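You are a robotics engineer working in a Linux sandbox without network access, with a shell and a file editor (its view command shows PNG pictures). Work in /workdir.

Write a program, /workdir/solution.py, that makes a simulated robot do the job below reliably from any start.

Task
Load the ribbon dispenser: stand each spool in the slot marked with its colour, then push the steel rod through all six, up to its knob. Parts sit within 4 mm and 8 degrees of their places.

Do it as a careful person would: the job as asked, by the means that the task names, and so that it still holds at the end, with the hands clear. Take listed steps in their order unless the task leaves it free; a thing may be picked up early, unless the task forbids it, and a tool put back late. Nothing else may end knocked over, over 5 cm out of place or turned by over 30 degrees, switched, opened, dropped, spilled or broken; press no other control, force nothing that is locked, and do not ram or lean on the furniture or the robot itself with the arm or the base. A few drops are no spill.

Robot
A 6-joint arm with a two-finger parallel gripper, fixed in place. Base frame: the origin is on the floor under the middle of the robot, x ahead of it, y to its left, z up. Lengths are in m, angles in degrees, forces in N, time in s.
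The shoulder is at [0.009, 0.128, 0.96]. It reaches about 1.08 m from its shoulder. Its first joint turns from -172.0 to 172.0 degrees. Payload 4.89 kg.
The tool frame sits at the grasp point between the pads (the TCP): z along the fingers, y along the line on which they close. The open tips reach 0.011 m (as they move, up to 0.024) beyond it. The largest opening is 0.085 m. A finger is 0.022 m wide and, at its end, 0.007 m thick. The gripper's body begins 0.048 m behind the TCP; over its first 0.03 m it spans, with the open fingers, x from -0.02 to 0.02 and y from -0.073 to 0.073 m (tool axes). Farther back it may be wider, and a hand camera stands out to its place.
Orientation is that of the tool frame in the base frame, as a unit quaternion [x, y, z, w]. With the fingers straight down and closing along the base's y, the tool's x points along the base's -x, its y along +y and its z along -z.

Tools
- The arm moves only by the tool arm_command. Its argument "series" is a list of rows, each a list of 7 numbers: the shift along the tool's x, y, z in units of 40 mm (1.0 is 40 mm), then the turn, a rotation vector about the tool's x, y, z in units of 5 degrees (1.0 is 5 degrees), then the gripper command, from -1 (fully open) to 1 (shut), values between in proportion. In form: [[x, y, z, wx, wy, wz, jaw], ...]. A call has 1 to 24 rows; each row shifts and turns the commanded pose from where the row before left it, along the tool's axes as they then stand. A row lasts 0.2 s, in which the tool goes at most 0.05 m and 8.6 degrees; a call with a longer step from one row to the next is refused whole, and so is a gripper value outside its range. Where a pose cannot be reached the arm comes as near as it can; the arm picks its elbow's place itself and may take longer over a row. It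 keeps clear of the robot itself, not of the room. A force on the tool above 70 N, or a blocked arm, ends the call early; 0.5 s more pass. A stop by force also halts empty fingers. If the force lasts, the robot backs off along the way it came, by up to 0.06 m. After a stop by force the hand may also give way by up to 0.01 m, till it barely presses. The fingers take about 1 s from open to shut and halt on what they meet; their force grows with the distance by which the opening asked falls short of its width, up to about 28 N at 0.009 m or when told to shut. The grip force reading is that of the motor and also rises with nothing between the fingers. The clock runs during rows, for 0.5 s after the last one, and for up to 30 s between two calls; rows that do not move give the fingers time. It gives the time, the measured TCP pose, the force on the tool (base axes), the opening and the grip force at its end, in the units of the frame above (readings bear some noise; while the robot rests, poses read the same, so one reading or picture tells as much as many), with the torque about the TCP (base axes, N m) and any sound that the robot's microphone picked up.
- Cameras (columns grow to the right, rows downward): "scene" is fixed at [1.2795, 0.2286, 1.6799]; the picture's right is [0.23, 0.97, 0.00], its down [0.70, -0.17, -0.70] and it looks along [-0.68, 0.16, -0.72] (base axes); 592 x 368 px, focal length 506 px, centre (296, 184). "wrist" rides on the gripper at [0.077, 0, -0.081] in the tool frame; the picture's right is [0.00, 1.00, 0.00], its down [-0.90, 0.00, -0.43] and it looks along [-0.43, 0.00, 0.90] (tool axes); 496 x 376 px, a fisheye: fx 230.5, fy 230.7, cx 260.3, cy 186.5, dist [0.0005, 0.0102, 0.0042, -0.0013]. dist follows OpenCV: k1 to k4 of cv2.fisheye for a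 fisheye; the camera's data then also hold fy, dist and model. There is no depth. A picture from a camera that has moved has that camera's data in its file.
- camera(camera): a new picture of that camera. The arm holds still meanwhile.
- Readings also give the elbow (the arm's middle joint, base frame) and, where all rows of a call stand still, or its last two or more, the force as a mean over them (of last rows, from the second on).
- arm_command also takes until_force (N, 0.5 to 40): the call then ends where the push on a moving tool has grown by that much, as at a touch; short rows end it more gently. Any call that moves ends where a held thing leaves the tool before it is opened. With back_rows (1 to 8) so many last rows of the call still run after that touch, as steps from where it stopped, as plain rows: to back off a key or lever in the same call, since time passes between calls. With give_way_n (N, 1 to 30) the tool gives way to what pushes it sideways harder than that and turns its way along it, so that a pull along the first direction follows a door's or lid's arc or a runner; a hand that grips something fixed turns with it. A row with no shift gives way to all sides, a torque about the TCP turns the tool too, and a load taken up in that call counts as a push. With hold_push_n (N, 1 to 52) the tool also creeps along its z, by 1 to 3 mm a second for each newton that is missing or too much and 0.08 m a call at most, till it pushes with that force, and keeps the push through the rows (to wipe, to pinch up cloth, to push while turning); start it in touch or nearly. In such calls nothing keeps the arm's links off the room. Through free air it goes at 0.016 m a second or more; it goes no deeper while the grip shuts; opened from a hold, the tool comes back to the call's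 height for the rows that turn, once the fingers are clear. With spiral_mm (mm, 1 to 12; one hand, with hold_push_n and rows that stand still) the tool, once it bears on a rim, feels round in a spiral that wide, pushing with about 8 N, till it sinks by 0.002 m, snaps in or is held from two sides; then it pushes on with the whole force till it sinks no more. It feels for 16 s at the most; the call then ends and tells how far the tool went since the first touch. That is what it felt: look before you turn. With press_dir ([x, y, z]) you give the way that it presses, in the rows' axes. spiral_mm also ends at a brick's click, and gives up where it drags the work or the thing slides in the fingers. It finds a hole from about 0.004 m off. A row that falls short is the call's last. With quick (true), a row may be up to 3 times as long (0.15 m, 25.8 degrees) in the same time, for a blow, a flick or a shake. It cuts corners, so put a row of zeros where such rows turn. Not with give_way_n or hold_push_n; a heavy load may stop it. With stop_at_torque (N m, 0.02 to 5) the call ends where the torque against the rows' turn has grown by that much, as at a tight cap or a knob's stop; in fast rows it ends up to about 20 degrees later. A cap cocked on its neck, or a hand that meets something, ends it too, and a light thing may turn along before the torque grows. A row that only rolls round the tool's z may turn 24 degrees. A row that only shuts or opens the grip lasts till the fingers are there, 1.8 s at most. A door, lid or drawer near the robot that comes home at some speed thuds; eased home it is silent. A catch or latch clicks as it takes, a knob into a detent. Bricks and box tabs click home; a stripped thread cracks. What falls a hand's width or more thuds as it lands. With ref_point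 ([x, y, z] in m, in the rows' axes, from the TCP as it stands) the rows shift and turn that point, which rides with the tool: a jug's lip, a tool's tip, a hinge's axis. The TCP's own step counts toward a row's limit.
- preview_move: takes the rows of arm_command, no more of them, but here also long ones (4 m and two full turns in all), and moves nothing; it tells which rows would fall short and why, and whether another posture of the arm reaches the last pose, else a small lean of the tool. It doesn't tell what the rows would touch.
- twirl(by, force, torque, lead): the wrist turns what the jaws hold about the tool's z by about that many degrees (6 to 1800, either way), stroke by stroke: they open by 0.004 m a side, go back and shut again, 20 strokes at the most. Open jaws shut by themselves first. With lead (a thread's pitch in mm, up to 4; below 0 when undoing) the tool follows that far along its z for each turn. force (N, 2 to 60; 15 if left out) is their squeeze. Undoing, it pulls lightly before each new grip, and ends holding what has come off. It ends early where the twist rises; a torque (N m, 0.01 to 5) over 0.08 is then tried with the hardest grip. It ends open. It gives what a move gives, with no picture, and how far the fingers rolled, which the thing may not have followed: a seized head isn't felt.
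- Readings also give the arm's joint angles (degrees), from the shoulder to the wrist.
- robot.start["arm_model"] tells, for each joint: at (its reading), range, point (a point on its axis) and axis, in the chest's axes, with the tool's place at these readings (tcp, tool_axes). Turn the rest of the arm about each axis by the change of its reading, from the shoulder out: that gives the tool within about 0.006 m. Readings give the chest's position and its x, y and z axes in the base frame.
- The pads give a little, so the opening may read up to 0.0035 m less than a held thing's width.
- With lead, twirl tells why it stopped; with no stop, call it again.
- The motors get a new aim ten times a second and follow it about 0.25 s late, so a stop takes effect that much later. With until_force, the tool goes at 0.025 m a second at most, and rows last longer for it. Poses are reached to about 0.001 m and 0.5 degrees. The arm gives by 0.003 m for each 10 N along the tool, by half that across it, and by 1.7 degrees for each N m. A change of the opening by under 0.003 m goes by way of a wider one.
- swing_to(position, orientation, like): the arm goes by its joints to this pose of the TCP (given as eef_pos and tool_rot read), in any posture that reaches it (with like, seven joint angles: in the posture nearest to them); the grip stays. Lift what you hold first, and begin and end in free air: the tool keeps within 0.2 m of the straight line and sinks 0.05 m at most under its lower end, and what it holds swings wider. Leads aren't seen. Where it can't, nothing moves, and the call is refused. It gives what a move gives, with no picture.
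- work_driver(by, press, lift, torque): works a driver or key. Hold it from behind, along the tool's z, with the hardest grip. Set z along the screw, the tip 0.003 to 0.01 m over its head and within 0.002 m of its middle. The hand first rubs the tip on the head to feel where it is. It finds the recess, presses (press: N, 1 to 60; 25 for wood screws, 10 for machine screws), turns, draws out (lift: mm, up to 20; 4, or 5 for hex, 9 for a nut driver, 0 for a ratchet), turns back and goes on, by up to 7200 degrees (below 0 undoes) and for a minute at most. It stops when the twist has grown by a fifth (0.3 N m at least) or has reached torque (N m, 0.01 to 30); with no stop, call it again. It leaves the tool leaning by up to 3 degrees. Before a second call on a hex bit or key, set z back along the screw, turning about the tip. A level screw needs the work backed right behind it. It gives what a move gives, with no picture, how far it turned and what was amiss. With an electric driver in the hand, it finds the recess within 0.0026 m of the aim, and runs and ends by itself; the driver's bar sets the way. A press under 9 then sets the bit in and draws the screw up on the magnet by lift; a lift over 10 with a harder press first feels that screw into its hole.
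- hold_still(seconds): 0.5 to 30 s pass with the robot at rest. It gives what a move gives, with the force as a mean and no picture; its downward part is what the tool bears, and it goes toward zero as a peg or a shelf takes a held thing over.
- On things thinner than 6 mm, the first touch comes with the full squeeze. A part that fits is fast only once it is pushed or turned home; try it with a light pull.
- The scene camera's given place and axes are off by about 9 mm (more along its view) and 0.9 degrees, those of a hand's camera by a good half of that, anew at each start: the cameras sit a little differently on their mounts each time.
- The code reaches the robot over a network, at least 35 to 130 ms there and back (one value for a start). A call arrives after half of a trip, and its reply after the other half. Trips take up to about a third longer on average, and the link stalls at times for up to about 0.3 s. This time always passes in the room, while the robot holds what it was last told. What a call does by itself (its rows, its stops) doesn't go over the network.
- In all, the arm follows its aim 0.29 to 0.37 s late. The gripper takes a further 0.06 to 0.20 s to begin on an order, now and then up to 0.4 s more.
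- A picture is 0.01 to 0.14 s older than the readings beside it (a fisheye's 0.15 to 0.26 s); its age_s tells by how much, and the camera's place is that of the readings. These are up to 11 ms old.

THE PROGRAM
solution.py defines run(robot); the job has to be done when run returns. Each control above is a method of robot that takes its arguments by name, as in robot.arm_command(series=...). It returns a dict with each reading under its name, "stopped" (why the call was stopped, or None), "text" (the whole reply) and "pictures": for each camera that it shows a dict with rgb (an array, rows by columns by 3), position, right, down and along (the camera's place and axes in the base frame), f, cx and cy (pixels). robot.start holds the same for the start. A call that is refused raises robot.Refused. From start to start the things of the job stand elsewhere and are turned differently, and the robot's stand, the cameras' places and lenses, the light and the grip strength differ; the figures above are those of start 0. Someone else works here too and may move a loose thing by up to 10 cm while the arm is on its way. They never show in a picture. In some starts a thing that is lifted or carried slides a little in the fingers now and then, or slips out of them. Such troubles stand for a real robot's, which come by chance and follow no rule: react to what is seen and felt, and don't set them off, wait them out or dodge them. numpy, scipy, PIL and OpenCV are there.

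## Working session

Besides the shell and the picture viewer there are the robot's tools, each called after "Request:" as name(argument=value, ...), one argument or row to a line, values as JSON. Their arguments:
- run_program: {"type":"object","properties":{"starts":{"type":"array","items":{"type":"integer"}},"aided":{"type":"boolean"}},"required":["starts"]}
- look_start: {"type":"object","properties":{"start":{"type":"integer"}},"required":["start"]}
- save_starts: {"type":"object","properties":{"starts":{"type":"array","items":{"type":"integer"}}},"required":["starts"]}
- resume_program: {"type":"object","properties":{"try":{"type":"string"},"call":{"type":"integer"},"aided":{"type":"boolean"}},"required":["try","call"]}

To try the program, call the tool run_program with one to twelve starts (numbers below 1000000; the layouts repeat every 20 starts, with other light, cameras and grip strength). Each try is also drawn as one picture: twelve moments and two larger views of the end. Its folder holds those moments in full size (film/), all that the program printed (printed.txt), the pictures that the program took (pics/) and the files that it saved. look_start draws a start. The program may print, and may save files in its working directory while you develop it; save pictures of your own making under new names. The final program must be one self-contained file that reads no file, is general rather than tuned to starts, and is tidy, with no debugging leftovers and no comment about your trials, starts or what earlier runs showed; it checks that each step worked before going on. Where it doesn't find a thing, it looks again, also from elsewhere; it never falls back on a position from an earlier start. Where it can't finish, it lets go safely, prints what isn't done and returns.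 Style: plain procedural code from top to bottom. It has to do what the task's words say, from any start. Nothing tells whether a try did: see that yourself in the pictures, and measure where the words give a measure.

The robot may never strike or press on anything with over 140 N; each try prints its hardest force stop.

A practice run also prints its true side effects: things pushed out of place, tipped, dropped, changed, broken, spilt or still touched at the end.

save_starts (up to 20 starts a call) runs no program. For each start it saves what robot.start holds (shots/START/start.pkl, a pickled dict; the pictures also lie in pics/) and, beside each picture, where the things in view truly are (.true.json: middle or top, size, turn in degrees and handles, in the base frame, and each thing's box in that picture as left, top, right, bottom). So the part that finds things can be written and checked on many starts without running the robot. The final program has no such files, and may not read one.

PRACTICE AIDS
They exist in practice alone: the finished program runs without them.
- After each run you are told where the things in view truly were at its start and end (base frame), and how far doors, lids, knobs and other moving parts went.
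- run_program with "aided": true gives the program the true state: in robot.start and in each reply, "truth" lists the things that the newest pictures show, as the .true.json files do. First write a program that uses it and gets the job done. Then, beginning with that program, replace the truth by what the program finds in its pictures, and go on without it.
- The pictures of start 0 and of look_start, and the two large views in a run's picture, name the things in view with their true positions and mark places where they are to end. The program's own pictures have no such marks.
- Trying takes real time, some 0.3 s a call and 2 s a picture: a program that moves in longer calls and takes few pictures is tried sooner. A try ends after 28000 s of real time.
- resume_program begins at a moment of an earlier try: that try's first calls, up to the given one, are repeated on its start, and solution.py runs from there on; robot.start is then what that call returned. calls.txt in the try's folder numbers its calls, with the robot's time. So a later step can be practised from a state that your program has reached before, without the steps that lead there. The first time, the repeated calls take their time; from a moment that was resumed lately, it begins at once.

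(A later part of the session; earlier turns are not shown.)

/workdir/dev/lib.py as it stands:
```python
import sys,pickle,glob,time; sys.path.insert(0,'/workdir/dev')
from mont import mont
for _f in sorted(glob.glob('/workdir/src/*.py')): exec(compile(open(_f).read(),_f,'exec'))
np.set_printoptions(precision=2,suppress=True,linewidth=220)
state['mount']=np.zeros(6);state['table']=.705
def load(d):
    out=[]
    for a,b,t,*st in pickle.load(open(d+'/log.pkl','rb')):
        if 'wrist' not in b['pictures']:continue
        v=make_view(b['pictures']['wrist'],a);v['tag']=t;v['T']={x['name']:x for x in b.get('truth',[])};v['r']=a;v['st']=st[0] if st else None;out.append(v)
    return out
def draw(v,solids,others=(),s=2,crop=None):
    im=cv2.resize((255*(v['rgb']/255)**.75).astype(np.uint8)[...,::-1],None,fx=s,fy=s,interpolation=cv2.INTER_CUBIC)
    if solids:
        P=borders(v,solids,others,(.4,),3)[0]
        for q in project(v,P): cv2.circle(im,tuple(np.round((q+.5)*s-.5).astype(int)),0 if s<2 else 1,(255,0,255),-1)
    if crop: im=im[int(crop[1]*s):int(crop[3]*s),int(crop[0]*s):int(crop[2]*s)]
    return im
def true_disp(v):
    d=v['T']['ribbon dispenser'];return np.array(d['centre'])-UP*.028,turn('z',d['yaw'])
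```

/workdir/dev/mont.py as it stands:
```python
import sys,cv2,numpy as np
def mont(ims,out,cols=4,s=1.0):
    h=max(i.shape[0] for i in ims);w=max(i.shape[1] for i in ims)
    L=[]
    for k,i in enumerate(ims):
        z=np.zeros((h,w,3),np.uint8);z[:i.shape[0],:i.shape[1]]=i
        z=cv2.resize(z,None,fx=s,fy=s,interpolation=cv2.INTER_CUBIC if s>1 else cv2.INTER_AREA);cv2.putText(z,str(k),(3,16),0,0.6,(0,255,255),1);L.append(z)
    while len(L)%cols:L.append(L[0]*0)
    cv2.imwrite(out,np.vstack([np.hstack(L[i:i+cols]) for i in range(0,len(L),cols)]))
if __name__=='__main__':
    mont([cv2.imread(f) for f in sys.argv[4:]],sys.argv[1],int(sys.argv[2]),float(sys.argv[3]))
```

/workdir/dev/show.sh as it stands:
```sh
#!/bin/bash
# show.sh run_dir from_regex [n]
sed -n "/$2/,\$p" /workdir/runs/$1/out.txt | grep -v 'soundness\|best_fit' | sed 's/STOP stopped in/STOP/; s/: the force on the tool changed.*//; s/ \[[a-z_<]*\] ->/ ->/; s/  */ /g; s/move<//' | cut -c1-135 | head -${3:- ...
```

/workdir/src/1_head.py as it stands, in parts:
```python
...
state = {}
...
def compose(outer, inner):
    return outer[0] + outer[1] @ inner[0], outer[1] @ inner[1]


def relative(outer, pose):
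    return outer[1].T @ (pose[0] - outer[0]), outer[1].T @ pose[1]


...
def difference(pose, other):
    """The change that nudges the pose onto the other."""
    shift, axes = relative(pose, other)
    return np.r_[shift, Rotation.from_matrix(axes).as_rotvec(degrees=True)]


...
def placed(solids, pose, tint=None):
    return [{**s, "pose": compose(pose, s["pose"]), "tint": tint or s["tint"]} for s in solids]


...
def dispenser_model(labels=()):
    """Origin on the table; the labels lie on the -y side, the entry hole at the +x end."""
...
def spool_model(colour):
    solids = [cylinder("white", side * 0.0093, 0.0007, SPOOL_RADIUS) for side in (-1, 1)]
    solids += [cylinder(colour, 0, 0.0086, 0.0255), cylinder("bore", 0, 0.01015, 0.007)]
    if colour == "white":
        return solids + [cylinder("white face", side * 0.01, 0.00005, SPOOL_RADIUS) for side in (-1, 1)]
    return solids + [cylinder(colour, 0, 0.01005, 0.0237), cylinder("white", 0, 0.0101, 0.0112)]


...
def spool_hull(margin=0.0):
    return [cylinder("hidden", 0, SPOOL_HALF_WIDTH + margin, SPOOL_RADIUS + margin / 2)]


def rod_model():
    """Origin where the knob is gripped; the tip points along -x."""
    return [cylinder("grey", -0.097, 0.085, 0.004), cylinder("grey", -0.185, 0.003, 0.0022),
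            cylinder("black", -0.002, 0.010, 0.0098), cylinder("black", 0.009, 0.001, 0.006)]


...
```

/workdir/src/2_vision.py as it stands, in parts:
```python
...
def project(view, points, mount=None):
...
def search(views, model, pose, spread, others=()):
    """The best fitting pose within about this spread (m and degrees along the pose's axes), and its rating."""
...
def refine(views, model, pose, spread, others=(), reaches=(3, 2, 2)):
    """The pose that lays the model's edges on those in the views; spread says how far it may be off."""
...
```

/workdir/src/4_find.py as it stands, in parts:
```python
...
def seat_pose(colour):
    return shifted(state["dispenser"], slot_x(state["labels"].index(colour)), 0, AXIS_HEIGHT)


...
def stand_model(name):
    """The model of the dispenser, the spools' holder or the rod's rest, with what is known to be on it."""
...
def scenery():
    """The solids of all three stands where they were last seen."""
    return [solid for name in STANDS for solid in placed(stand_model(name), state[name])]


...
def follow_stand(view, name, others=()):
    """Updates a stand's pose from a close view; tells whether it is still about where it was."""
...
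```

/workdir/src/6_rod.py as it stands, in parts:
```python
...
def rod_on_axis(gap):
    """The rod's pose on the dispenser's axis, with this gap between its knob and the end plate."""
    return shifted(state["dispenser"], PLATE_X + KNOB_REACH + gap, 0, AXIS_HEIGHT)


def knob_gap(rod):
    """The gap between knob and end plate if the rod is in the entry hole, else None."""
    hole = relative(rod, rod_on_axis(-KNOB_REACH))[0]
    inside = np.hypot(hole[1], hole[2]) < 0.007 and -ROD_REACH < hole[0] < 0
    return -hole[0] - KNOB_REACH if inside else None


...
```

```bash
cd /workdir && dev/show.sh 013_start3 'find_in_rest' 130 | grep -v 'coverage\|look_at'
```

```text
 follow_stand(rest) -> True 0.2s <[440.9 494. 704.9] 6.9 0.0>
 find_in_rest() -> (<[530.2 505.7 724.9] 7.0 0.0>, ({}, {})) 0.7s 
 knob_gap() -> None 0.0s 
 knob_gap() -> None 0.0s 
 choose_hand() -> (<[524.5 505. 737.7] -173.0 -24.0>, <[530.2 505.7 724.9] 7.0 0.0>) 0.0s 
t240.2 travel<lower n11 [524.1 504.4 820.2] err[-0.4 -0.6 0.3] F[-0.24, -0.03, 0.22] gap28.4 
t245.1 lower<grasp_rod n21 [524.2 504.5 736.8] err[-0.3 -0.5 -0.9] F[0.27, -0.03, -0.01] gap28.4 
t246.5 set_opening<close_on<grasp_rod n1 [524.2 504.4 736.9] err F[-0.08, -0.12, 0.32] gap19.6 
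 close_on() -> None 0.0s <[-0.7 0. 13.4] -179.9 23.9>
 grasp_rod() -> True 0.0s 
t249.6 rise<enter_rod n12 [523.2 504.6 819.1] err[-1.3 -0.3 -0.8] F[0.22, -0.41, -0.31] gap19.6 
 TRUE steel rod [0.586, 0.576, 0.861] -149.0 129 tool [ 80.1 -0.1 -22.1]
 follow_stand(dispenser) -> False 0.2s <[546.2 608.1 704.9] 7.1 0.0>
 TRUE steel rod [0.545, 0.52, 1.022] -67.0 129 tool [ 81. 0.3 -22.5]
 spot_stand(dispenser) -> <[546. 608. 704.9] -172.8 0.0> 3.8s 
 TRUE steel rod [0.458, 0.596, 0.861] 31.0 129 tool [ 80. 0.4 -22.3]
 follow_stand(dispenser) -> True 0.2s <[546.2 608.3 704.9] -172.8 0.0>
 check_rod_in_hand() -> {} 4.5s <[-0.7 0. 13.4] -179.7 23.9>
 choose_hand() -> (<[269. 573.1 757.9] 7.5 -23.9>, <[263. 572.3 745.9] -172.8 0.0>) 0.0s 
t268.7 travel<lower n11 [268.8 572.6 819.4] err[-0.2 -0.5 -0.5] F[-0.03, -0.19, -0.85] gap19.6 
t272.8 lower<enter_rod n17 [268.4 573.1 756.8] err[-0.6 -0. -1.1] F[0.16, -0.39, -0.83] gap19.6 
t275.0 enter_rod<thread_rod n16 [277.2 574. 756.1] err[-13.7 -1.9 -1.8] F[0.3, -0.4, -0.9] gap19.6 STOP row 8
t277.2 enter_rod<thread_rod n7 [268.6 573.2 758. ] err[-0.4 0.1 0.1] F[0.33, 0.45, -1.16] gap19.6 
t280.1 rise<enter_rod n11 [268.6 573.4 820.7] err[-0.2 0.2 0.8] F[-0.11, -0.08, -0.62] gap19.6 
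 TRUE steel rod [0.459, 0.597, 0.863] 30.0 129 tool [ 80.9 0.2 -22.2]
 follow_stand(dispenser) -> True 0.3s <[546.4 608.4 704.9] -172.8 0.0>
 check_rod_in_hand() -> {} 0.4s <[-0.7 0. 13.4] -179.7 23.9>
 choose_hand() -> (<[268.8 573.2 758.1] 7.5 -22.1>, <[263.1 572.5 745.9] -172.8 0.0>) 0.0s 
t286.2 travel<lower n10 [269.5 573.1 820.8] err[ 0.7 -0.1 0.9] F[0.19, -0.1, -0.57] gap19.6 
t290.4 lower<enter_rod n17 [268.3 572.7 758.9] err[-0.5 -0.5 0.8] F[-0.03, 0.15, -0.97] gap19.6 
t292.6 enter_rod<thread_rod n16 [277. 574.5 758.5] err[-13.6 -1.5 0.4] F[0.9, 0.0, -0.4] gap19.6 STOP row 8
t294.7 enter_rod<thread_rod n7 [268.9 573.3 758.6] err[0.1 0.1 0.5] F[0.08, -0.2, -0.64] gap19.6 
t297.7 rise<enter_rod n11 [268.7 573.2 820.1] err[-0.1 -0.1 0.2] F[0.02, 0.12, -0.86] gap19.6 
 follow_stand(dispenser) -> True 0.3s <[546.6 608.5 704.9] -172.8 0.0>
 check_rod_in_hand() -> {} 0.4s <[-0.7 0. 13.4] -179.7 23.9>
 choose_hand() -> (<[269.8 573.4 757.7] 7.5 -25.7>, <[263.4 572.6 745.9] -172.8 0.0>) 0.0s 
t303.8 travel<lower n11 [270.1 573.1 819.7] err[ 0.3 -0.3 -0.2] F[0.13, 0.14, -0.68] gap19.6 
t307.9 lower<enter_rod n17 [269.9 573.4 758.1] err[ 0.1 -0. 0.4] F[0.05, -0.04, -1.04] gap19.6 
t310.1 enter_rod<thread_rod n16 [278.1 573.9 757.4] err[-13.5 -2.3 -0.3] F[-0.8, 0.3, -0.7] gap19.6 STOP row 8
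t312.2 enter_rod<thread_rod n7 [269.8 573.9 758.1] err[0. 0.5 0.4] F[0.06, 0.06, -0.54] gap19.6 
t315.1 rise<enter_rod n11 [269.4 573.9 820.8] err[-0.4 0.2 0.9] F[0.07, 0.15, -0.67] gap19.6 
 TRUE steel rod [0.458, 0.599, 0.862] 30.0 129 tool [ 80.3 -0.2 -22.3]
 follow_stand(dispenser) -> True 0.2s <[546.8 608.6 704.9] -172.8 0.0>
 check_rod_in_hand() -> {} 0.3s <[-0.7 0. 13.4] -179.7 23.9>
 choose_hand() -> (<[268.8 573.4 758.3] 7.5 -20.3>, <[263.6 572.7 745.9] -172.8 0.0>) 0.0s 
t321.2 travel<lower n10 [268.8 573.6 820.6] err[-0. 0.2 0.7] F[0.02, 0.1, -0.56] gap19.6 
t325.3 lower<enter_rod n17 [268. 573.5 758.6] err[-0.8 0.1 0.3] F[-0.08, -0.14, -0.82] gap19.6 
t327.6 enter_rod<thread_rod n16 [277.3 574.6 757.6] err[-13.4 -1.6 -0.7] F[0.9, 1.1, -1.0] gap19.6 STOP row 9
t329.7 enter_rod<thread_rod n7 [268.3 573.8 758.2] err[-0.5 0.4 -0.1] F[-0.02, 0.23, -0.7] gap19.6 
t332.7 rise<enter_rod n11 [268.8 574.1 820.5] err[0.2 0.5 0.6] F[-0.29, 0.17, -0.5] gap19.6 
 TRUE ribbon dispenser [0.548, 0.608, 0.733] 7.0 0 tool [133. 1.7 127. ]
 TRUE red spool [0.484, 0.601, 0.746] -83.0 90 tool [74.3 0.5 97.4]
 TRUE green spool [0.534, 0.607, 0.746] -83.0 90 tool [122.9 0.9 110.7]
 TRUE pink spool [0.56, 0.611, 0.746] -83.0 90 tool [148.3 0.2 117.7]
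 follow_stand(dispenser) -> True 0.2s <[547.2 608.6 704.9] -172.8 0.0>
 check_rod_in_hand() -> {} 0.3s <[-0.7 0. 13.4] -179.7 23.9>
 choose_hand() -> (<[270. 573.6 757.9] 7.5 -23.9>, <[263.9 572.8 745.9] -172.8 0.0>) 0.0s 
t338.7 travel<lower n11 [270.2 573.2 819.9] err[ 0.2 -0.4 -0. ] F[0.01, -0.01, -0.66] gap19.6 
t342.9 lower<enter_rod n17 [270.8 574. 758.3] err[0.8 0.4 0.4] F[0.26, -0.03, -0.93] gap19.6 
t345.0 enter_rod<thread_rod n16 [278.4 574.4 757.4] err[-13.4 -2. -0.5] F[0.5, 0.2, -1.0] gap19.6 STOP row 8
t347.2 enter_rod<thread_rod n7 [269.8 573.4 758.3] err[-0.2 -0.2 0.4] F[0.49, -0.15, -0.85] gap19.6 
 enter_rod() -> False 6.1s 
t349.5 rise<travel n8 [269.4 573.7 820.1] err[-0.5 0.2 0.2] F[0.11, 0.04, -0.4] gap19.6 
t355.1 travel<put_rod_back n24 [506.2 509.3 820.7] err[-18. 5.2 0.8] F[0.5, 0.3, -0.5] gap19.6 
t357.0 travel<put_rod_back n6 [524.2 504.3 819.5] err[-0. 0.2 -0.4] F[0.08, -0.04, -0.85] gap19.6 
PIC 36 look<put_rod_back<thread_rod
 TRUE gold spool [0.51, 0.604, 0.746] -83.0 90 tool [ 31.5 100.7 66.4]
 TRUE blue spool [0.586, 0.614, 0.746] -83.0 90 tool [-38.5 101.2 97.7]
 TRUE white spool [0.612, 0.617, 0.746] -83.0 90 tool [-62.4 100.9 108.4]
 TRUE steel rod [0.442, 0.494, 0.807] -83.0 90 tool [ 80.7 0. -22.4]
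 follow_stand(rest) -> True 0.1s <[440.5 494.1 704.9] 6.7 0.0>
 choose_hand() -> (<[523.8 503.9 736.9] -173.0 -23.9>, <[529.8 504.7 724.9] 6.7 0.0>) 0.0s 
t359.3 travel<lower n7 [523.5 503.6 819.5] err[-0.3 -0.3 -0.4] F[0.22, -0.16, -0.74] gap19.6 
t364.2 lower<put_rod_back n21 [523.5 503.7 737.2] err[-0.3 -0.2 0.3] F[0.19, 0.5, 1.3] gap19.6 
t365.5 set_opening<put_rod_back<thread_rod n1 [523.5 503.5 736.1] err F[0.11, -0.04, 0.47] gap29.2 
 put_rod_back() -> None 0.2s 
t368.1 rise<thread_rod n9 [523.3 503.4 819.2] err[-0.4 -0.5 -0.7] F[0.3, -0.28, -0.07] gap29.2 
 TRUE steel rod [0.441, 0.494, 0.725] -83.0 90 tool [-71.4 81.8 244.6]
 find_loose(rod) -> (<[529.2 506.4 727. ] 7.6 0.5>, ({}, {})) 13.6s 
 knob_gap() -> None 0.0s 
 knob_gap() -> None 0.0s 
 choose_hand() -> (<[529. 506.4 741. ] -172.4 -0.5>, <[529.2 506.4 727. ] 7.6 0.5>) 0.0s 
t396.0 travel<lower n8 [528.7 506. 819.8] err[-0.3 -0.4 -0.1] F[0.28, -0.31, -0.01] gap29.6 
t400.7 lower<grasp_rod n20 [528.7 506.3 740.8] err[-0.3 -0.1 -0.2] F[-0.01, 0.19, 0.03] gap29.6 
t402.2 set_opening<close_on<grasp_rod n1 [528.7 506.3 740.8] err F[0.11, 0.01, 0.11] gap19.5 
 close_on() -> None 0.0s <[-0.4 0. 13.8] 179.8 -0.1>
 grasp_rod() -> True 0.0s 
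t405.3 rise<enter_rod n12 [528.8 506.5 819.3] err[-0.2 0.1 -0.6] F[-0.04, -0.17, -0.38] gap19.5 
 TRUE steel rod [0.477, 0.599, 0.827] 51.0 105 tool [88.4 0.2 15.8]
 follow_stand(dispenser) -> True 0.3s <[547.6 608.7 704.9] -172.8 0.0>
 check_rod_in_hand() -> {} 0.4s <[-0.4 0. 13.8] -179.9 -1.5>
 choose_hand() -> (<[264.3 572.9 759.8] 7.3 1.5>, <[264.3 572.8 745.9] -172.8 0.0>) 0.0s 
t416.2 travel<lower n11 [264.5 573.3 820.1] err[0.2 0.4 0.2] F[-0.07, -0.32, -0.71] gap19.5 
t420.2 lower<enter_rod n16 [264.3 573.3 759.6] err[ 0. 0.4 -0.2] F[-0.16, 0.46, -1.02] gap19.5 
```

```bash
cd /workdir && dev/show.sh 013_start7 'find_in_rest' 110 | grep -v 'coverage\|look_at'; grep -n 'TRUE ribbon' runs/013_start{3,4,6,11}/out.txt | cut -c1-120
```

```text
 follow_stand(rest) -> True 0.2s <[287.5 526.2 705.6] 1.3 0.0>
 find_in_rest() -> (<[377.1 529.2 725.6] 1.1 0.0>, ({}, {})) 0.8s 
 knob_gap() -> None 0.0s 
 knob_gap() -> None 0.0s 
 choose_hand() -> (<[377.2 524.4 738.7] -178.9 0.0>, <[377.1 529.2 725.6] 1.1 0.0>) 0.0s 
t236.3 travel<lower n9 [376.6 524.6 820.1] err[-0.6 0.2 -0.5] F[-0.14, -0.2, 0.28] gap29.8 
t241.2 lower<grasp_rod n21 [377. 522.8 738.5] err[-0.2 -1.6 -0.2] F[0.21, 0.22, 0.0] gap29.8 
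t242.6 set_opening<close_on<grasp_rod n1 [377. 522.9 738.7] err F[0.28, 0.21, 0.17] gap19.5 
 close_on() -> None 0.0s <[-0.3 0. 14.5] 179.9 -0.0>
 grasp_rod() -> True 0.0s 
t244.9 rise<enter_rod n12 [376.7 522.9 811.3] err[-0.5 -1.4 -9.3] F[-1.0, -0.2, -0.7] gap0.0 STOP row 9: the held thing left the tool; 
 enter_rod() -> False 0.0s 
t247.1 rise<thread_rod n7 [376.7 522.6 819.6] err[ 0. -0.3 -1. ] F[-0.01, 0.07, 0.0] gap0.0 
 TRUE steel rod [0.291, 0.554, 0.712] 88.0 88 tool [-115.4 86.3 246.9]
 find_loose(rod) -> (<[380.2 553.2 717.6] -1.3 3.0>, ({}, {})) 11.7s 
 knob_gap() -> None 0.0s 
 knob_gap() -> None 0.0s 
 choose_hand() -> (<[379.4 546.2 729.7] 178.7 -3.0>, <[380.2 553.2 717.6] -1.3 3.0>) 0.0s 
t273.6 travel<lower n10 [379.6 546.1 821.2] err[ 0.2 -0.1 0.6] F[0.26, -0.05, -0.11] gap28.7 
t276.9 lower<grasp_rod n23 [380. 545.1 773.6] err[ 0.6 -1.1 43.9] F[1.4, 0.5, 1.1] gap29.4 STOP row 14
 grasp_rod() -> False 0.0s 
t279.0 rise<thread_rod n7 [379.2 546. 820.4] err[-0.8 0.9 -0.2] F[0.21, -0.04, 0.15] gap28.8 
 find_loose(rod) -> (<[380.2 552.8 715.1] -1.5 2.1>, ({}, {})) 14.2s 
 knob_gap() -> None 0.0s 
 knob_gap() -> None 0.0s 
 choose_hand() -> (<[379.7 552.8 730.6] 178.5 -2.1>, <[380.2 552.8 715.1] -1.5 2.1>) 0.0s 
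t307.6 travel<lower n8 [379.9 552.4 820.2] err[ 0.2 -0.4 -0.4] F[0.12, 0.03, -0.3] gap29.3 
t310.3 lower<grasp_rod n23 [379.2 553.2 784.8] err[-0.5 0.4 54.2] F[-1.0, -0.6, 0.5] gap29.3 STOP row 11
 grasp_rod() -> False 0.0s 
t312.4 rise<thread_rod n7 [378.7 553. 820.8] err[-0.5 -0.2 0.2] F[-0.35, -0.19, 0.26] gap29.3 
 find_loose(rod) -> (<[380. 553.1 717.3] -1.3 2.9>, ({}, {})) 13.1s 
 knob_gap() -> None 0.0s 
 knob_gap() -> None 0.0s 
 choose_hand() -> (<[379.2 546.1 729.4] 178.7 -2.9>, <[380. 553.1 717.3] -1.3 2.9>) 0.0s 
t340.4 travel<lower n10 [380. 546.2 820.1] err[ 0.8 0.1 -0.5] F[0.02, 0.01, -0.17] gap29.5 
t343.7 lower<grasp_rod n23 [379.1 545.1 773.6] err[-0.1 -1. 44.2] F[-0.1, -0.6, 2.0] gap29.5 STOP row 14
 grasp_rod() -> False 0.0s 
t345.8 rise<thread_rod n7 [378.6 545.5 820. ] err[-0.5 0.4 -0.6] F[-0.07, 0.2, 0.38] gap29.5 
 find_loose(rod) -> (<[380.3 553.2 718.6] -1.4 3.2>, ({}, {})) 13.2s 
 knob_gap() -> None 0.0s 
runs/013_start3/out.txt:3:     TRUE ribbon dispenser [0.546, 0.608, 0.733] 7.0 0 tool [  40.5 -135.5  266.6]
runs/013_start3/out.txt:334:     TRUE ribbon dispenser [0.548, 0.608, 0.733] 7.0 0 tool [133.    1.7 127. ]
runs/013_start3/out.txt:476:     TRUE ribbon dispenser [0.55, 0.609, 0.733] 7.0 0 tool [-35.7 101.4  87.3]
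runs/013_start3/out.txt:719:     TRUE ribbon dispenser [0.559, 0.61, 0.733] 7.0 0 tool [ -7.9 -78.8 104. ]
runs/013_start3/out.txt:823:     TRUE ribbon dispenser [0.561, 0.61, 0.733] 7.0 0 tool [134.6   1.6 125.9]
runs/013_start3/out.txt:948:     TRUE ribbon dispenser [0.563, 0.61, 0.733] 7.0 0 tool [134.5   0.8 125.3]
runs/013_start3/out.txt:989:     TRUE ribbon dispenser [0.565, 0.611, 0.733] 7.0 0 tool [-54.3  99.6  82.9]
runs/013_start3/out.txt:1120:     TRUE ribbon dispenser [0.567, 0.611, 0.733] 7.0 0 tool [-52.2  99.2  84.2]
runs/013_start3/out.txt:1241:     TRUE ribbon dispenser [0.577, 0.612, 0.733] 7.0 0 tool [ -7.7 -82.3 103.9]
runs/013_start4/out.txt:3:     TRUE ribbon dispenser [0.537, 0.525, 0.733] 2.0 0 tool [  36.  -155.3  266.1]
runs/013_start6/out.txt:3:     TRUE ribbon dispenser [0.44, 0.617, 0.733] -11.0 0 tool [-169.3 -113.6  211.1]
runs/013_start6/out.txt:294:     TRUE ribbon dispenser [0.437, 0.617, 0.733] -12.0 0 tool [ -8.5  73.2 103.5]
runs/013_start6/out.txt:322:     TRUE ribbon dispenser [0.433, 0.618, 0.733] -12.0 0 tool [ -8.2  73.4 102.9]
runs/013_start6/out.txt:350:     TRUE ribbon dispenser [0.429, 0.619, 0.733] -12.0 0 tool [ -7.6  75.4 103.6]
runs/013_start11/out.txt:3:     TRUE ribbon dispenser [0.319, 0.72, 0.733] 7.0 0 tool [-384.   257.5  154.4]
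runs/013_start11/out.txt:32:     TRUE ribbon dispenser [0.37, 0.719, 0.733] 5.0 0 tool [ -0.7 -53.5  95.7]
```

```bash
cd /workdir && grep -n 'PIC.*check_rod' runs/013_start3/out.txt | head -2; grep -A12 'PIC.*check_rod' runs/013_start3/out.txt | grep soundness | head -3; dev/show.sh 013_start6 'find_in_rest' 130 | grep -v 'coverage\|look_at'; cat > /tmp/d.py <<'E'
exec(open('/workdir/dev/lib.py').read())
V=load('runs/013_start3')
i=[k for k,v in enumerate(V) if 'check_rod' in v['tag']][0]
ims=[]
for v in V[i:i+2]:
    state.update(v['st'])
    ims.append(draw(v,placed(stand_model('dispenser'),state['dispenser']),s=1.5))
cv2.imwrite('/tmp/a.png',np.hstack(ims))
E
OMP_NUM_THREADS=1 python /tmp/d.py
```

```text
275:PIC 29 look<look_at<check_rod_in_hand
286:PIC 31 look<look_at<check_rod_in_hand
  soundness() [follow_stand<check_rod_in_hand<enter_rod] -> 0.289 0.0s 
  soundness() [best_fit<spot_stand<find_stand] -> 0.585 0.0s 
  soundness() [follow_stand<check_rod_in_hand<enter_rod] -> 0.571 0.0s 
 follow_stand(rest) -> True 0.2s <[421. 520.6 704.8] -7.3 0.0>
 find_in_rest() -> (<[510.5 509.6 724.8] -7.5 0.0>, ({}, {})) 0.6s 
 knob_gap() -> None 0.0s 
 knob_gap() -> None 0.0s 
 choose_hand() -> (<[510.5 509.6 738.8] 172.5 0.0>, <[510.5 509.6 724.8] -7.5 0.0>) 0.0s 
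t230.4 travel<lower n7 [510.2 509.6 820.5] err[-0.3 0. 0.7] F[-0.26, 0.02, 0.21] gap29.6 
t235.3 lower<grasp_rod n21 [510.4 509.8 739. ] err[-0.1 0.2 0.2] F[-0.02, 0.29, -0.21] gap29.6 
t236.7 set_opening<close_on<grasp_rod n1 [510.5 509.9 738. ] err F[-0.09, -0.07, 0.3] gap19.9 
 close_on() -> None 0.0s <[-0.1 -0. 13.2] -179.9 -0.2>
 grasp_rod() -> True 0.0s 
t239.8 rise<enter_rod n12 [510.2 509.3 819.8] err[-0.3 -0.3 0. ] F[-0.22, -0.32, -0.93] gap19.9 
 TRUE steel rod [0.508, 0.602, 0.829] -143.0 105 tool [89.5 -0.1 13.9]
 follow_stand(dispenser) -> True 0.2s <[439.8 616.8 704.8] -11.5 0.0>
 check_rod_in_hand() -> {} 0.2s <[-0.1 0. 13.2] -179.8 -0.2>
 choose_hand() -> (<[719.5 559.9 759. ] 168.7 0.2>, <[719.6 560. 745.8] -11.5 0.0>) 0.0s 
t245.3 travel<lower n11 [719.4 559.7 819.1] err[-0.1 -0.2 -0.7] F[-0.24, -0.12, -0.82] gap19.9 
t249.1 lower<enter_rod n16 [718.7 559.5 759.4] err[-0.8 -0.4 0.4] F[0.11, 0.3, -0.64] gap19.9 
t252.9 enter_rod<thread_rod n16 [697.2 564.1 759.6] err[-0.8 -0.2 0.6] F[0.21, 0.32, -0.8] gap19.9 
 enter_rod() -> True 0.3s 
t254.2 push_rod<thread_rod n3 [696.3 564.6 759. ] err[-1. 0.1 0. ] F[0.27, 0.11, -0.56] gap19.9 
t259.6 push_rod<thread_rod n24 [602.2 583.3 760. ] err[ 64.9 -13.7 1. ] F[-0.6, 1.2, -2.5] gap19.9 
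t264.1 push_rod<thread_rod n19 [537.1 595.8 759.9] err[-0.2 -1.2 0.9] F[4.14, -0.85, -1.35] gap19.9 
t265.5 set_opening<push_rod<thread_rod n1 [537.2 596.1 760. ] err F[-0.1, -0.31, -0.17] gap29.0 
t267.5 push_rod<thread_rod n7 [538.2 595.7 762.8] err[-1.9 -0.6 0.7] F[-0.16, 0.06, 0.29] gap29.0 
 push_rod() -> None 0.0s 
t269.8 rise<thread_rod n8 [538.7 595.5 820.7] err[-1.2 -0.7 0.9] F[-0.29, 0.16, 0.0] gap29.0 
 TRUE ribbon dispenser [0.437, 0.617, 0.733] -12.0 0 tool [ -8.5 73.2 103.5]
 TRUE red spool [0.373, 0.63, 0.746] -102.0 90 tool [ -4.9 138.6 91.3]
 TRUE gold spool [0.398, 0.625, 0.746] -102.0 90 tool [ -5.1 113.1 91.1]
 TRUE green spool [0.423, 0.62, 0.746] -102.0 90 tool [-5.2 87.6 91. ]
 TRUE pink spool [0.45, 0.615, 0.746] -102.0 90 tool [-5.8 60.1 90.7]
 TRUE blue spool [0.475, 0.61, 0.746] -102.0 90 tool [-5.9 34.6 90.5]
 TRUE white spool [0.501, 0.604, 0.746] -102.0 90 tool [-5.3 7.9 90.6]
 TRUE steel rod [0.45, 0.614, 0.745] -99.0 90 tool [-5.1 59.9 91.9]
 follow_stand(dispenser) -> True 0.4s <[436.6 617.4 704.8] -11.8 0.0>
 find_in_dispenser() -> (<[538.6 595.8 745.8] -11.8 0.0>, ({})) 0.6s 
 knob_gap() -> 0.003 0.0s 
 knob_gap() -> 0.003 0.0s 
 choose_hand() -> (<[538.6 595.8 759.8] 168.2 0.0>, <[538.6 595.8 745.8] -11.8 0.0>) 0.0s 
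t278.8 travel<lower n18 [537.8 595.4 820.7] err[-0.8 -0.4 0.9] F[-0.26, -0.1, -0.13] gap28.9 
t282.6 lower<grasp_rod n16 [537.5 595.8 761. ] err[-1.1 -0. 1.2] F[0.45, -0.11, -0.05] gap28.9 
t283.9 set_opening<close_on<grasp_rod n1 [537.5 595.8 761. ] err F[0.04, 0.32, 0.15] gap19.8 
 close_on() -> None 0.0s <[-1. 0. 15.2] -180.0 0.1>
 grasp_rod() -> True 0.0s 
t285.1 push_rod<thread_rod n3 [537. 595.5 761.4] err[-0.6 -0.8 0.4] F[2.26, -0.6, -0.95] gap19.8 
t286.5 push_rod<thread_rod n4 [533.4 597.3 761.6] err[0.5 0. 0.6] F[4.63, -0.81, -0.04] gap19.8 
t288.0 set_opening<push_rod<thread_rod n1 [533.5 597.4 761.5] err F[0.4, -0.01, 0.13] gap29.2 
t290.0 push_rod<thread_rod n7 [535.1 595.9 764.7] err[-0.8 -0.8 0.6] F[0.02, -0.07, -0.08] gap29.2 
 push_rod() -> None 0.0s 
t292.2 rise<thread_rod n8 [535.1 596.4 820.7] err[-0.8 -0.2 0.9] F[-0.13, 0.16, -0.03] gap29.2 
 TRUE ribbon dispenser [0.433, 0.618, 0.733] -12.0 0 tool [ -8.2 73.4 102.9]
 TRUE red spool [0.369, 0.631, 0.746] -102.0 90 tool [ -4.3 138.8 90.7]
 TRUE gold spool [0.394, 0.626, 0.746] -102.0 90 tool [ -4.6 113.3 90.5]
 TRUE green spool [0.42, 0.62, 0.746] -102.0 90 tool [-4.1 86.6 90.5]
 TRUE pink spool [0.446, 0.616, 0.746] -102.0 90 tool [-5.5 60.4 90.1]
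 TRUE blue spool [0.471, 0.61, 0.746] -102.0 90 tool [-4.9 34.7 90.1]
 TRUE white spool [0.497, 0.605, 0.746] -102.0 90 tool [-5.3 8.2 89.9]
 TRUE steel rod [0.446, 0.615, 0.745] -100.0 90 tool [-4.9 60.2 91.3]
 follow_stand(dispenser) -> True 0.4s <[433. 618.3 704.8] -11.7 0.0>
 find_in_dispenser() -> (<[534.8 596.6 745.8] -11.7 0.0>, ({})) 0.6s 
 knob_gap() -> 0.003 0.0s 
 knob_gap() -> 0.003 0.0s 
 choose_hand() -> (<[534.8 596.6 759.8] 168.3 0.0>, <[534.8 596.6 745.8] -11.7 0.0>) 0.0s 
t301.3 travel<lower n18 [534.1 596.7 820.5] err[-0.7 0.1 0.7] F[-0.42, 0.03, 0.06] gap28.6 
t305.2 lower<grasp_rod n16 [533.7 596.6 760. ] err[-1.1 0. 0.2] F[0.12, 0.05, -0.19] gap28.6 
t306.6 set_opening<close_on<grasp_rod n1 [533.7 596.7 760. ] err F[0.18, 0.24, 0.12] gap19.5 
 close_on() -> None 0.0s <[-1.1 0. 14.2] 180.0 -0.1>
 grasp_rod() -> True 0.0s 
t307.9 push_rod<thread_rod n3 [533.6 596.7 760. ] err[-0.2 -0.7 0. ] F[2.63, -0.57, 0.04] gap19.5 
t309.3 push_rod<thread_rod n4 [529.5 597.6 759.8] err[ 0.2 -0.7 -0.2] F[4.91, -1.18, 0.02] gap19.5 
t310.9 set_opening<push_rod<thread_rod n1 [529.5 597.6 759.7] err F[-0.04, 0.01, 0.09] gap29.2 
t312.9 push_rod<thread_rod n7 [531.3 597.3 763.7] err[-1. -0.4 0.7] F[-0.1, 0.05, 0.07] gap29.2 
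 push_rod() -> None 0.0s 
t315.2 rise<thread_rod n8 [531.1 597.9 820.6] err[-1.1 0.3 0.8] F[0.04, -0.04, -0.02] gap29.2 
 TRUE ribbon dispenser [0.429, 0.619, 0.733] -12.0 0 tool [ -7.6 75.4 103.6]
 TRUE red spool [0.365, 0.632, 0.746] -102.0 90 tool [ -3.8 140.8 91.3]
 TRUE gold spool [0.39, 0.627, 0.746] -102.0 90 tool [ -4.1 115.3 91.2]
 TRUE green spool [0.416, 0.621, 0.746] -102.0 90 tool [-3.5 88.6 91.2]
 TRUE pink spool [0.442, 0.616, 0.746] -102.0 90 tool [-4. 62.1 91. ]
 TRUE blue spool [0.467, 0.611, 0.746] -102.0 90 tool [-4.2 36.6 90.9]
 TRUE white spool [0.493, 0.606, 0.746] -102.0 90 tool [-4.6 10.2 90.7]
 TRUE steel rod [0.442, 0.616, 0.745] -100.0 90 tool [-4.2 62.1 92. ]
 follow_stand(dispenser) -> True 0.2s <[428.9 619.5 704.8] -11.7 0.0>
 find_in_dispenser() -> (<[530.6 597.9 745.8] -11.7 0.0>, ({})) 0.3s 
 knob_gap() -> 0.002 0.0s 
t320.6 set_opening<let_go n1 [507.1 622.4 834.8] err F[-0.1, 0.06, 0.25] gap85.1 
t322.8 rise<let_go n8 [505.6 622.6 905.6] err[-1.2 0.5 0.8] F[0.05, 0.41, -0.19] gap85.1 
```

View /tmp/a.png

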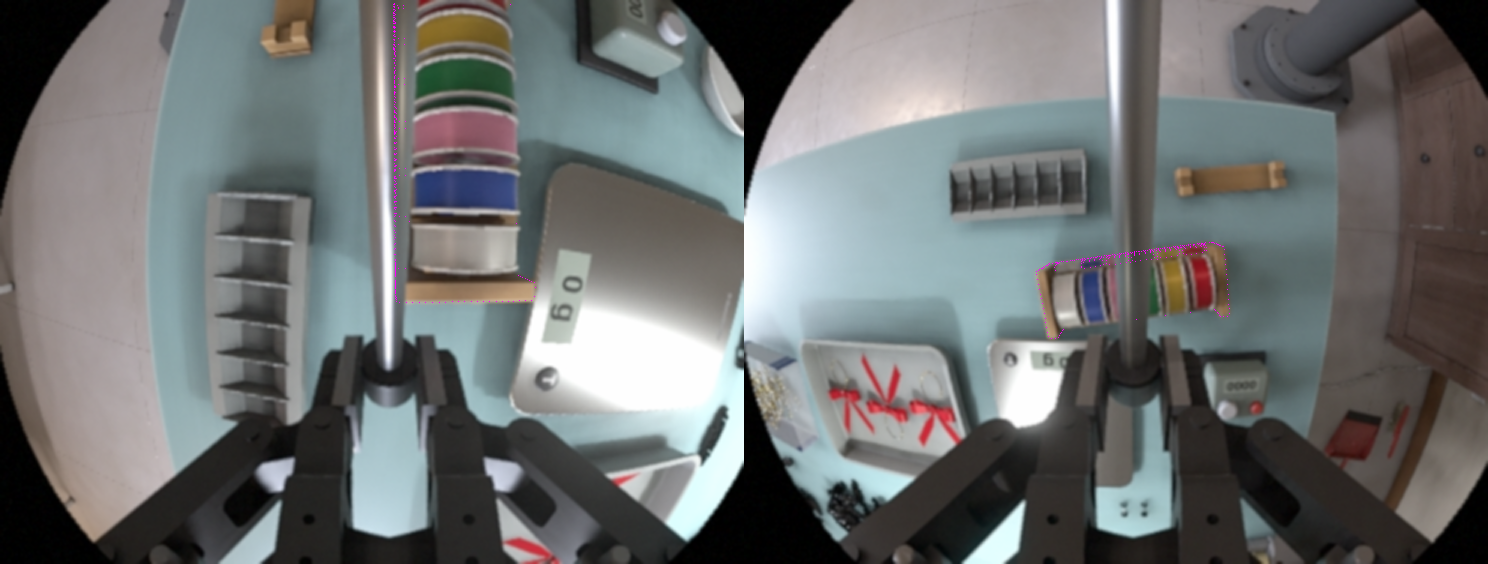

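```bash
cd /workdir && cat > /tmp/d.py <<'E'
exec(open('/workdir/dev/lib.py').read())
ims=[]
for r in '013_start4 013_start6 013_start10 013_start11 012_start1 012_start15'.split():
    V=[v for v in load('runs/'+r) if 'find_in_dispenser' in v['tag']]
    for v in V[:1]:
        state.update(v['st']);follow_stand(v,'dispenser')
        rod, _ = search([v], rod_model(), rod_on_axis(-.002), (0.01, 0.001, 0, 0, 0, 0), scenery())
        g=knob_gap(rod)
        rod = refine([v], rod_model(), rod, (0.003, 0.001, 0, 0, 0, 0), scenery())
        print(r,g*1e3,knob_gap(rod)*1e3,relative(true_disp(v),(np.array(v['T']['steel rod']['centre']),np.eye(3)))[0]*1e3,difference(true_disp(v),state['dispenser'])[:3]*1e3,v['T']['steel rod']['size'])
        c=project(v,rod[0]).astype(int)
        ims.append(draw(v,placed(rod_model(),rod)+placed(dispenser_model(),state['dispenser']),s=6,crop=(c[0]-40,c[1]-35,c[0]+40,c[1]+35)))
cv2.imwrite('/tmp/a.png',np.vstack([np.hstack(ims[:3]),np.hstack(ims[3:])]))
E
OMP_NUM_THREADS=1 python /tmp/d.py
```

```text
013_start4 -0.09550999196623021 1.3657235820603055 [13.   -0.23 40.  ] [0.35 1.75 0.29] [0.02, 0.02, 0.198]
013_start6 0.6856073482225441 2.73337748169377 [13.34 -0.23 40.  ] [-0.51  0.32 -0.23] [0.02, 0.02, 0.198]
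013_start10 -0.08440460131969862 0.8351130839285639 [13.03 -0.35 40.  ] [ 0.02  0.86 -0.19] [0.02, 0.02, 0.198]
013_start11 13.012402027857028 13.982919040889378 [26.08 -0.27 39.  ] [ 0.33 -0.38 -0.21] [0.02, 0.02, 0.198]
012_start1 2.2477659910930257 1.5385189381032973 [13.04 -0.14 40.  ] [-0.7  -0.08  0.03] [0.02, 0.02, 0.198]
012_start15 3.5116632328337696 3.9753139140419025 [16.02 -0.68 39.  ] [-0.56 -1.08 -0.36] [0.02, 0.02, 0.198]
```

View /tmp/a.png

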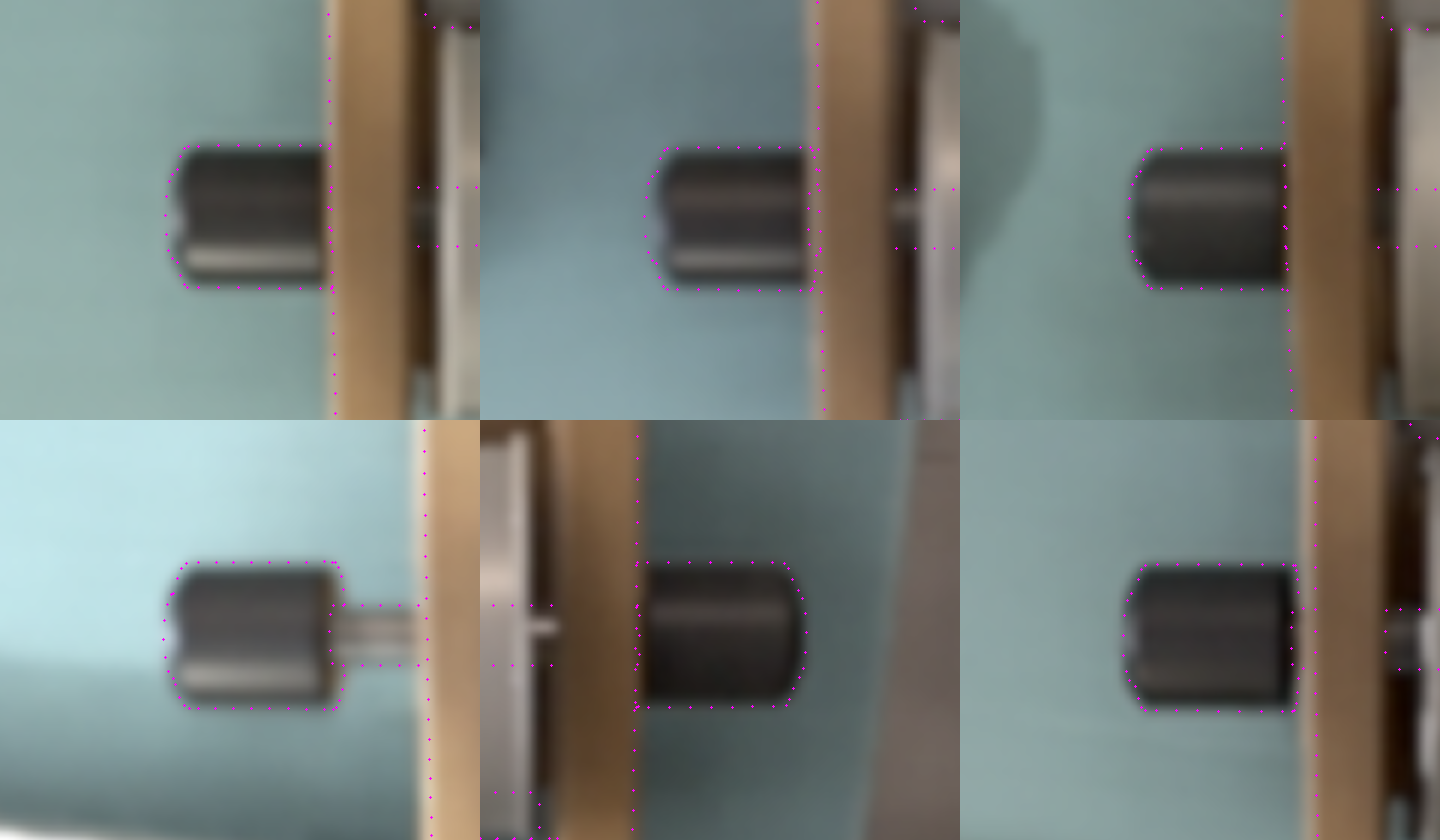

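```bash
cd /workdir && cat > /tmp/d.py <<'E'
exec(open('/workdir/dev/lib.py').read())
_s=soundness
def soundness(*a):
    global last;last=_s(*a);return last
_m=stand_model
def col(name):
    return dispenser_model(state["labels"]) + [s for colour in state["loaded"] for s in placed(spool_model(colour), relative(state["dispenser"], seat_pose(colour)))]
for r in sys.argv[1:]:
    V=load('runs/'+r);ref=None;n=0
    for v in V:
        t=v['tag']
        if not any(k in t for k in('carry_spool','check_rod','find_in_disp')):continue
        n+=1
        if n>8 or (r=='013_start3' and n>7):break
        o=f"{r} {t.split('<')[-2][:12]:12}"
        for m in(_m,col):
            state.update(v['st']);stand_model=m
            if ref is None:ref=state['dispenser']
            oth=() if 'find_in' in t else placed(spool_hull(.002) if 'carry' in t else rod_model(),compose(v['tool'],state['held']),'hidden')
            model=m('dispenser')
            p,_=search([v],model,state['dispenser'],(.014,.014,0,0,0,6),oth)
            p=refine([v],model,p,(.003,.003,0,0,0,2),oth)
            d=difference(ref,p)
            o+=f" | {d[0]*1e3:5.1f} {d[1]*1e3:5.1f} {d[5]:5.2f} s{soundness([v],model,p,oth):.2f}"
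        print(o)
E
export OMP_NUM_THREADS=1; python /tmp/d.py 013_start3 013_start4 013_start6 >/tmp/c0.txt & python /tmp/d.py 013_start7 013_start10 013_start11 > /tmp/c1.txt; wait; cat /tmp/c0.txt /tmp/c1.txt
```

```text
013_start3 carry_spool  |   0.0   0.3 -0.04 s0.74 |   0.0   0.3 -0.04 s0.74
013_start3 carry_spool  |  -0.6   0.2 -0.15 s0.65 |  -0.6   0.3 -0.08 s0.59
013_start3 carry_spool  |  -0.3   0.1 -0.11 s0.65 |   0.3  -0.2 -0.44 s0.60
013_start3 carry_spool  |  -0.5   0.1 -0.01 s0.76 |   0.5   0.0 -0.26 s0.59
013_start3 carry_spool  |  -0.2   0.2 -0.07 s0.75 |   0.2   0.3 -0.13 s0.59
013_start3 carry_spool  |  -0.6   0.3 -0.00 s0.80 |  -0.3   0.4 -0.03 s0.60
013_start3 look_at      |  -0.6   1.6 -1.41 s0.28 |  -1.3   0.9  0.06 s0.65
013_start4 carry_spool  |  -0.0   0.7 -0.04 s0.67 |  -0.0   0.7 -0.04 s0.67
013_start4 carry_spool  |   0.0  -0.9 -0.15 s0.67 |   0.4  -0.9 -0.16 s0.55
013_start4 carry_spool  |  -0.4  -0.2 -0.14 s0.62 |  -0.1  -0.2 -0.20 s0.59
013_start4 carry_spool  |  -0.7  -0.0  0.06 s0.71 |  -0.1  -0.2 -0.45 s0.56
013_start4 carry_spool  |   0.0   0.3  0.01 s0.69 |  -0.1   0.4 -0.17 s0.60
013_start4 carry_spool  |  -0.4   0.6 -0.01 s0.74 |  -0.6   0.6 -0.12 s0.61
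013_start4 look_at      |   0.1   1.6 -0.25 s0.73 |   0.2   1.8  0.04 s0.57
013_start4 look_at      |  -0.6  -0.4 -0.93 s0.68 |  -0.9  -0.2 -0.94 s0.59
013_start6 carry_spool  |  -0.0   0.2 -0.02 s0.72 |  -0.0   0.2 -0.02 s0.72
013_start6 carry_spool  |   0.5  -0.5 -0.06 s0.69 |   0.5  -0.5 -0.10 s0.55
013_start6 carry_spool  |   0.1  -0.3 -0.04 s0.65 |   0.1  -0.3 -0.19 s0.63
013_start6 carry_spool  |  -0.5   0.2 -0.01 s0.75 |  -0.4   0.2 -0.16 s0.63
013_start6 carry_spool  |   0.1   0.1 -0.05 s0.75 |  -0.4   0.1 -0.14 s0.62
013_start6 carry_spool  |   0.1   0.3 -0.02 s0.78 |  -0.6   0.3 -0.11 s0.57
013_start6 look_at      |  -0.0   0.5  0.07 s0.77 |   0.1   0.6  0.05 s0.59
013_start6 look_at      |  -3.3  -0.1 -0.41 s0.69 |  -3.0  -0.0 -0.41 s0.56
013_start7 carry_spool  |  -0.4  -0.3 -0.01 s0.72 |  -0.4  -0.3 -0.01 s0.72
013_start7 carry_spool  |  -0.5   0.2 -0.07 s0.66 |  -0.2   0.2 -0.12 s0.53
013_start7 carry_spool  |   0.2   0.4 -0.01 s0.64 |   0.3   0.4 -0.29 s0.61
013_start7 carry_spool  |  -0.3   0.1 -0.22 s0.63 |  -0.6   0.1 -0.41 s0.56
013_start7 carry_spool  |  -0.3  -0.1 -0.11 s0.74 |  -0.8  -0.0 -0.22 s0.60
013_start7 carry_spool  |  -0.2  -0.1 -0.10 s0.78 |  -0.5   0.1 -0.11 s0.61
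013_start10 carry_spool  |   0.1   0.3 -0.09 s0.62 |   0.1   0.3 -0.09 s0.62
013_start10 carry_spool  |   0.1  -0.4 -0.08 s0.69 |   0.2  -0.4 -0.11 s0.48
013_start10 carry_spool  |   0.2  -0.4 -0.03 s0.61 |   0.1  -0.4 -0.15 s0.54
013_start10 carry_spool  |  -0.4   0.0 -0.24 s0.58 |  -0.5   0.2 -0.44 s0.53
013_start10 carry_spool  |  -0.2   0.2 -0.21 s0.62 |  -0.9   0.4 -0.25 s0.55
013_start10 carry_spool  |  -0.1   0.2 -0.12 s0.63 |  -0.9   0.4 -0.21 s0.54
013_start10 look_at      |  -0.1   0.6 -0.01 s0.63 |  -0.1   0.7  0.12 s0.53
013_start10 look_at      |  -1.6  -0.3 -0.68 s0.62 |  -2.0  -0.3 -0.69 s0.56
013_start11 carry_spool  |  -0.2  -0.1 -0.01 s0.74 |  -0.2  -0.1 -0.01 s0.74
013_start11 carry_spool  |  -0.1  -0.3 -0.13 s0.68 |   0.1  -0.3 -0.11 s0.56
013_start11 carry_spool  |  -0.3   0.0  0.13 s0.69 |  -0.4  -0.2 -0.19 s0.63
013_start11 carry_spool  |  -0.7   0.3  0.11 s0.71 |  -0.8   0.3 -0.04 s0.55
013_start11 carry_spool  |  -0.0   0.1 -0.04 s0.76 |  -0.8   0.1 -0.03 s0.52
013_start11 carry_spool  |  -0.2  -0.2 -0.05 s0.80 |   0.2  -0.1 -0.14 s0.57
013_start11 look_at      |   0.5   0.1 -0.13 s0.66 |  -0.7   0.4 -0.16 s0.52
013_start11 look_at      |  -0.2  -0.2 -0.16 s0.71 |  -0.1  -0.1 -0.12 s0.57
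```

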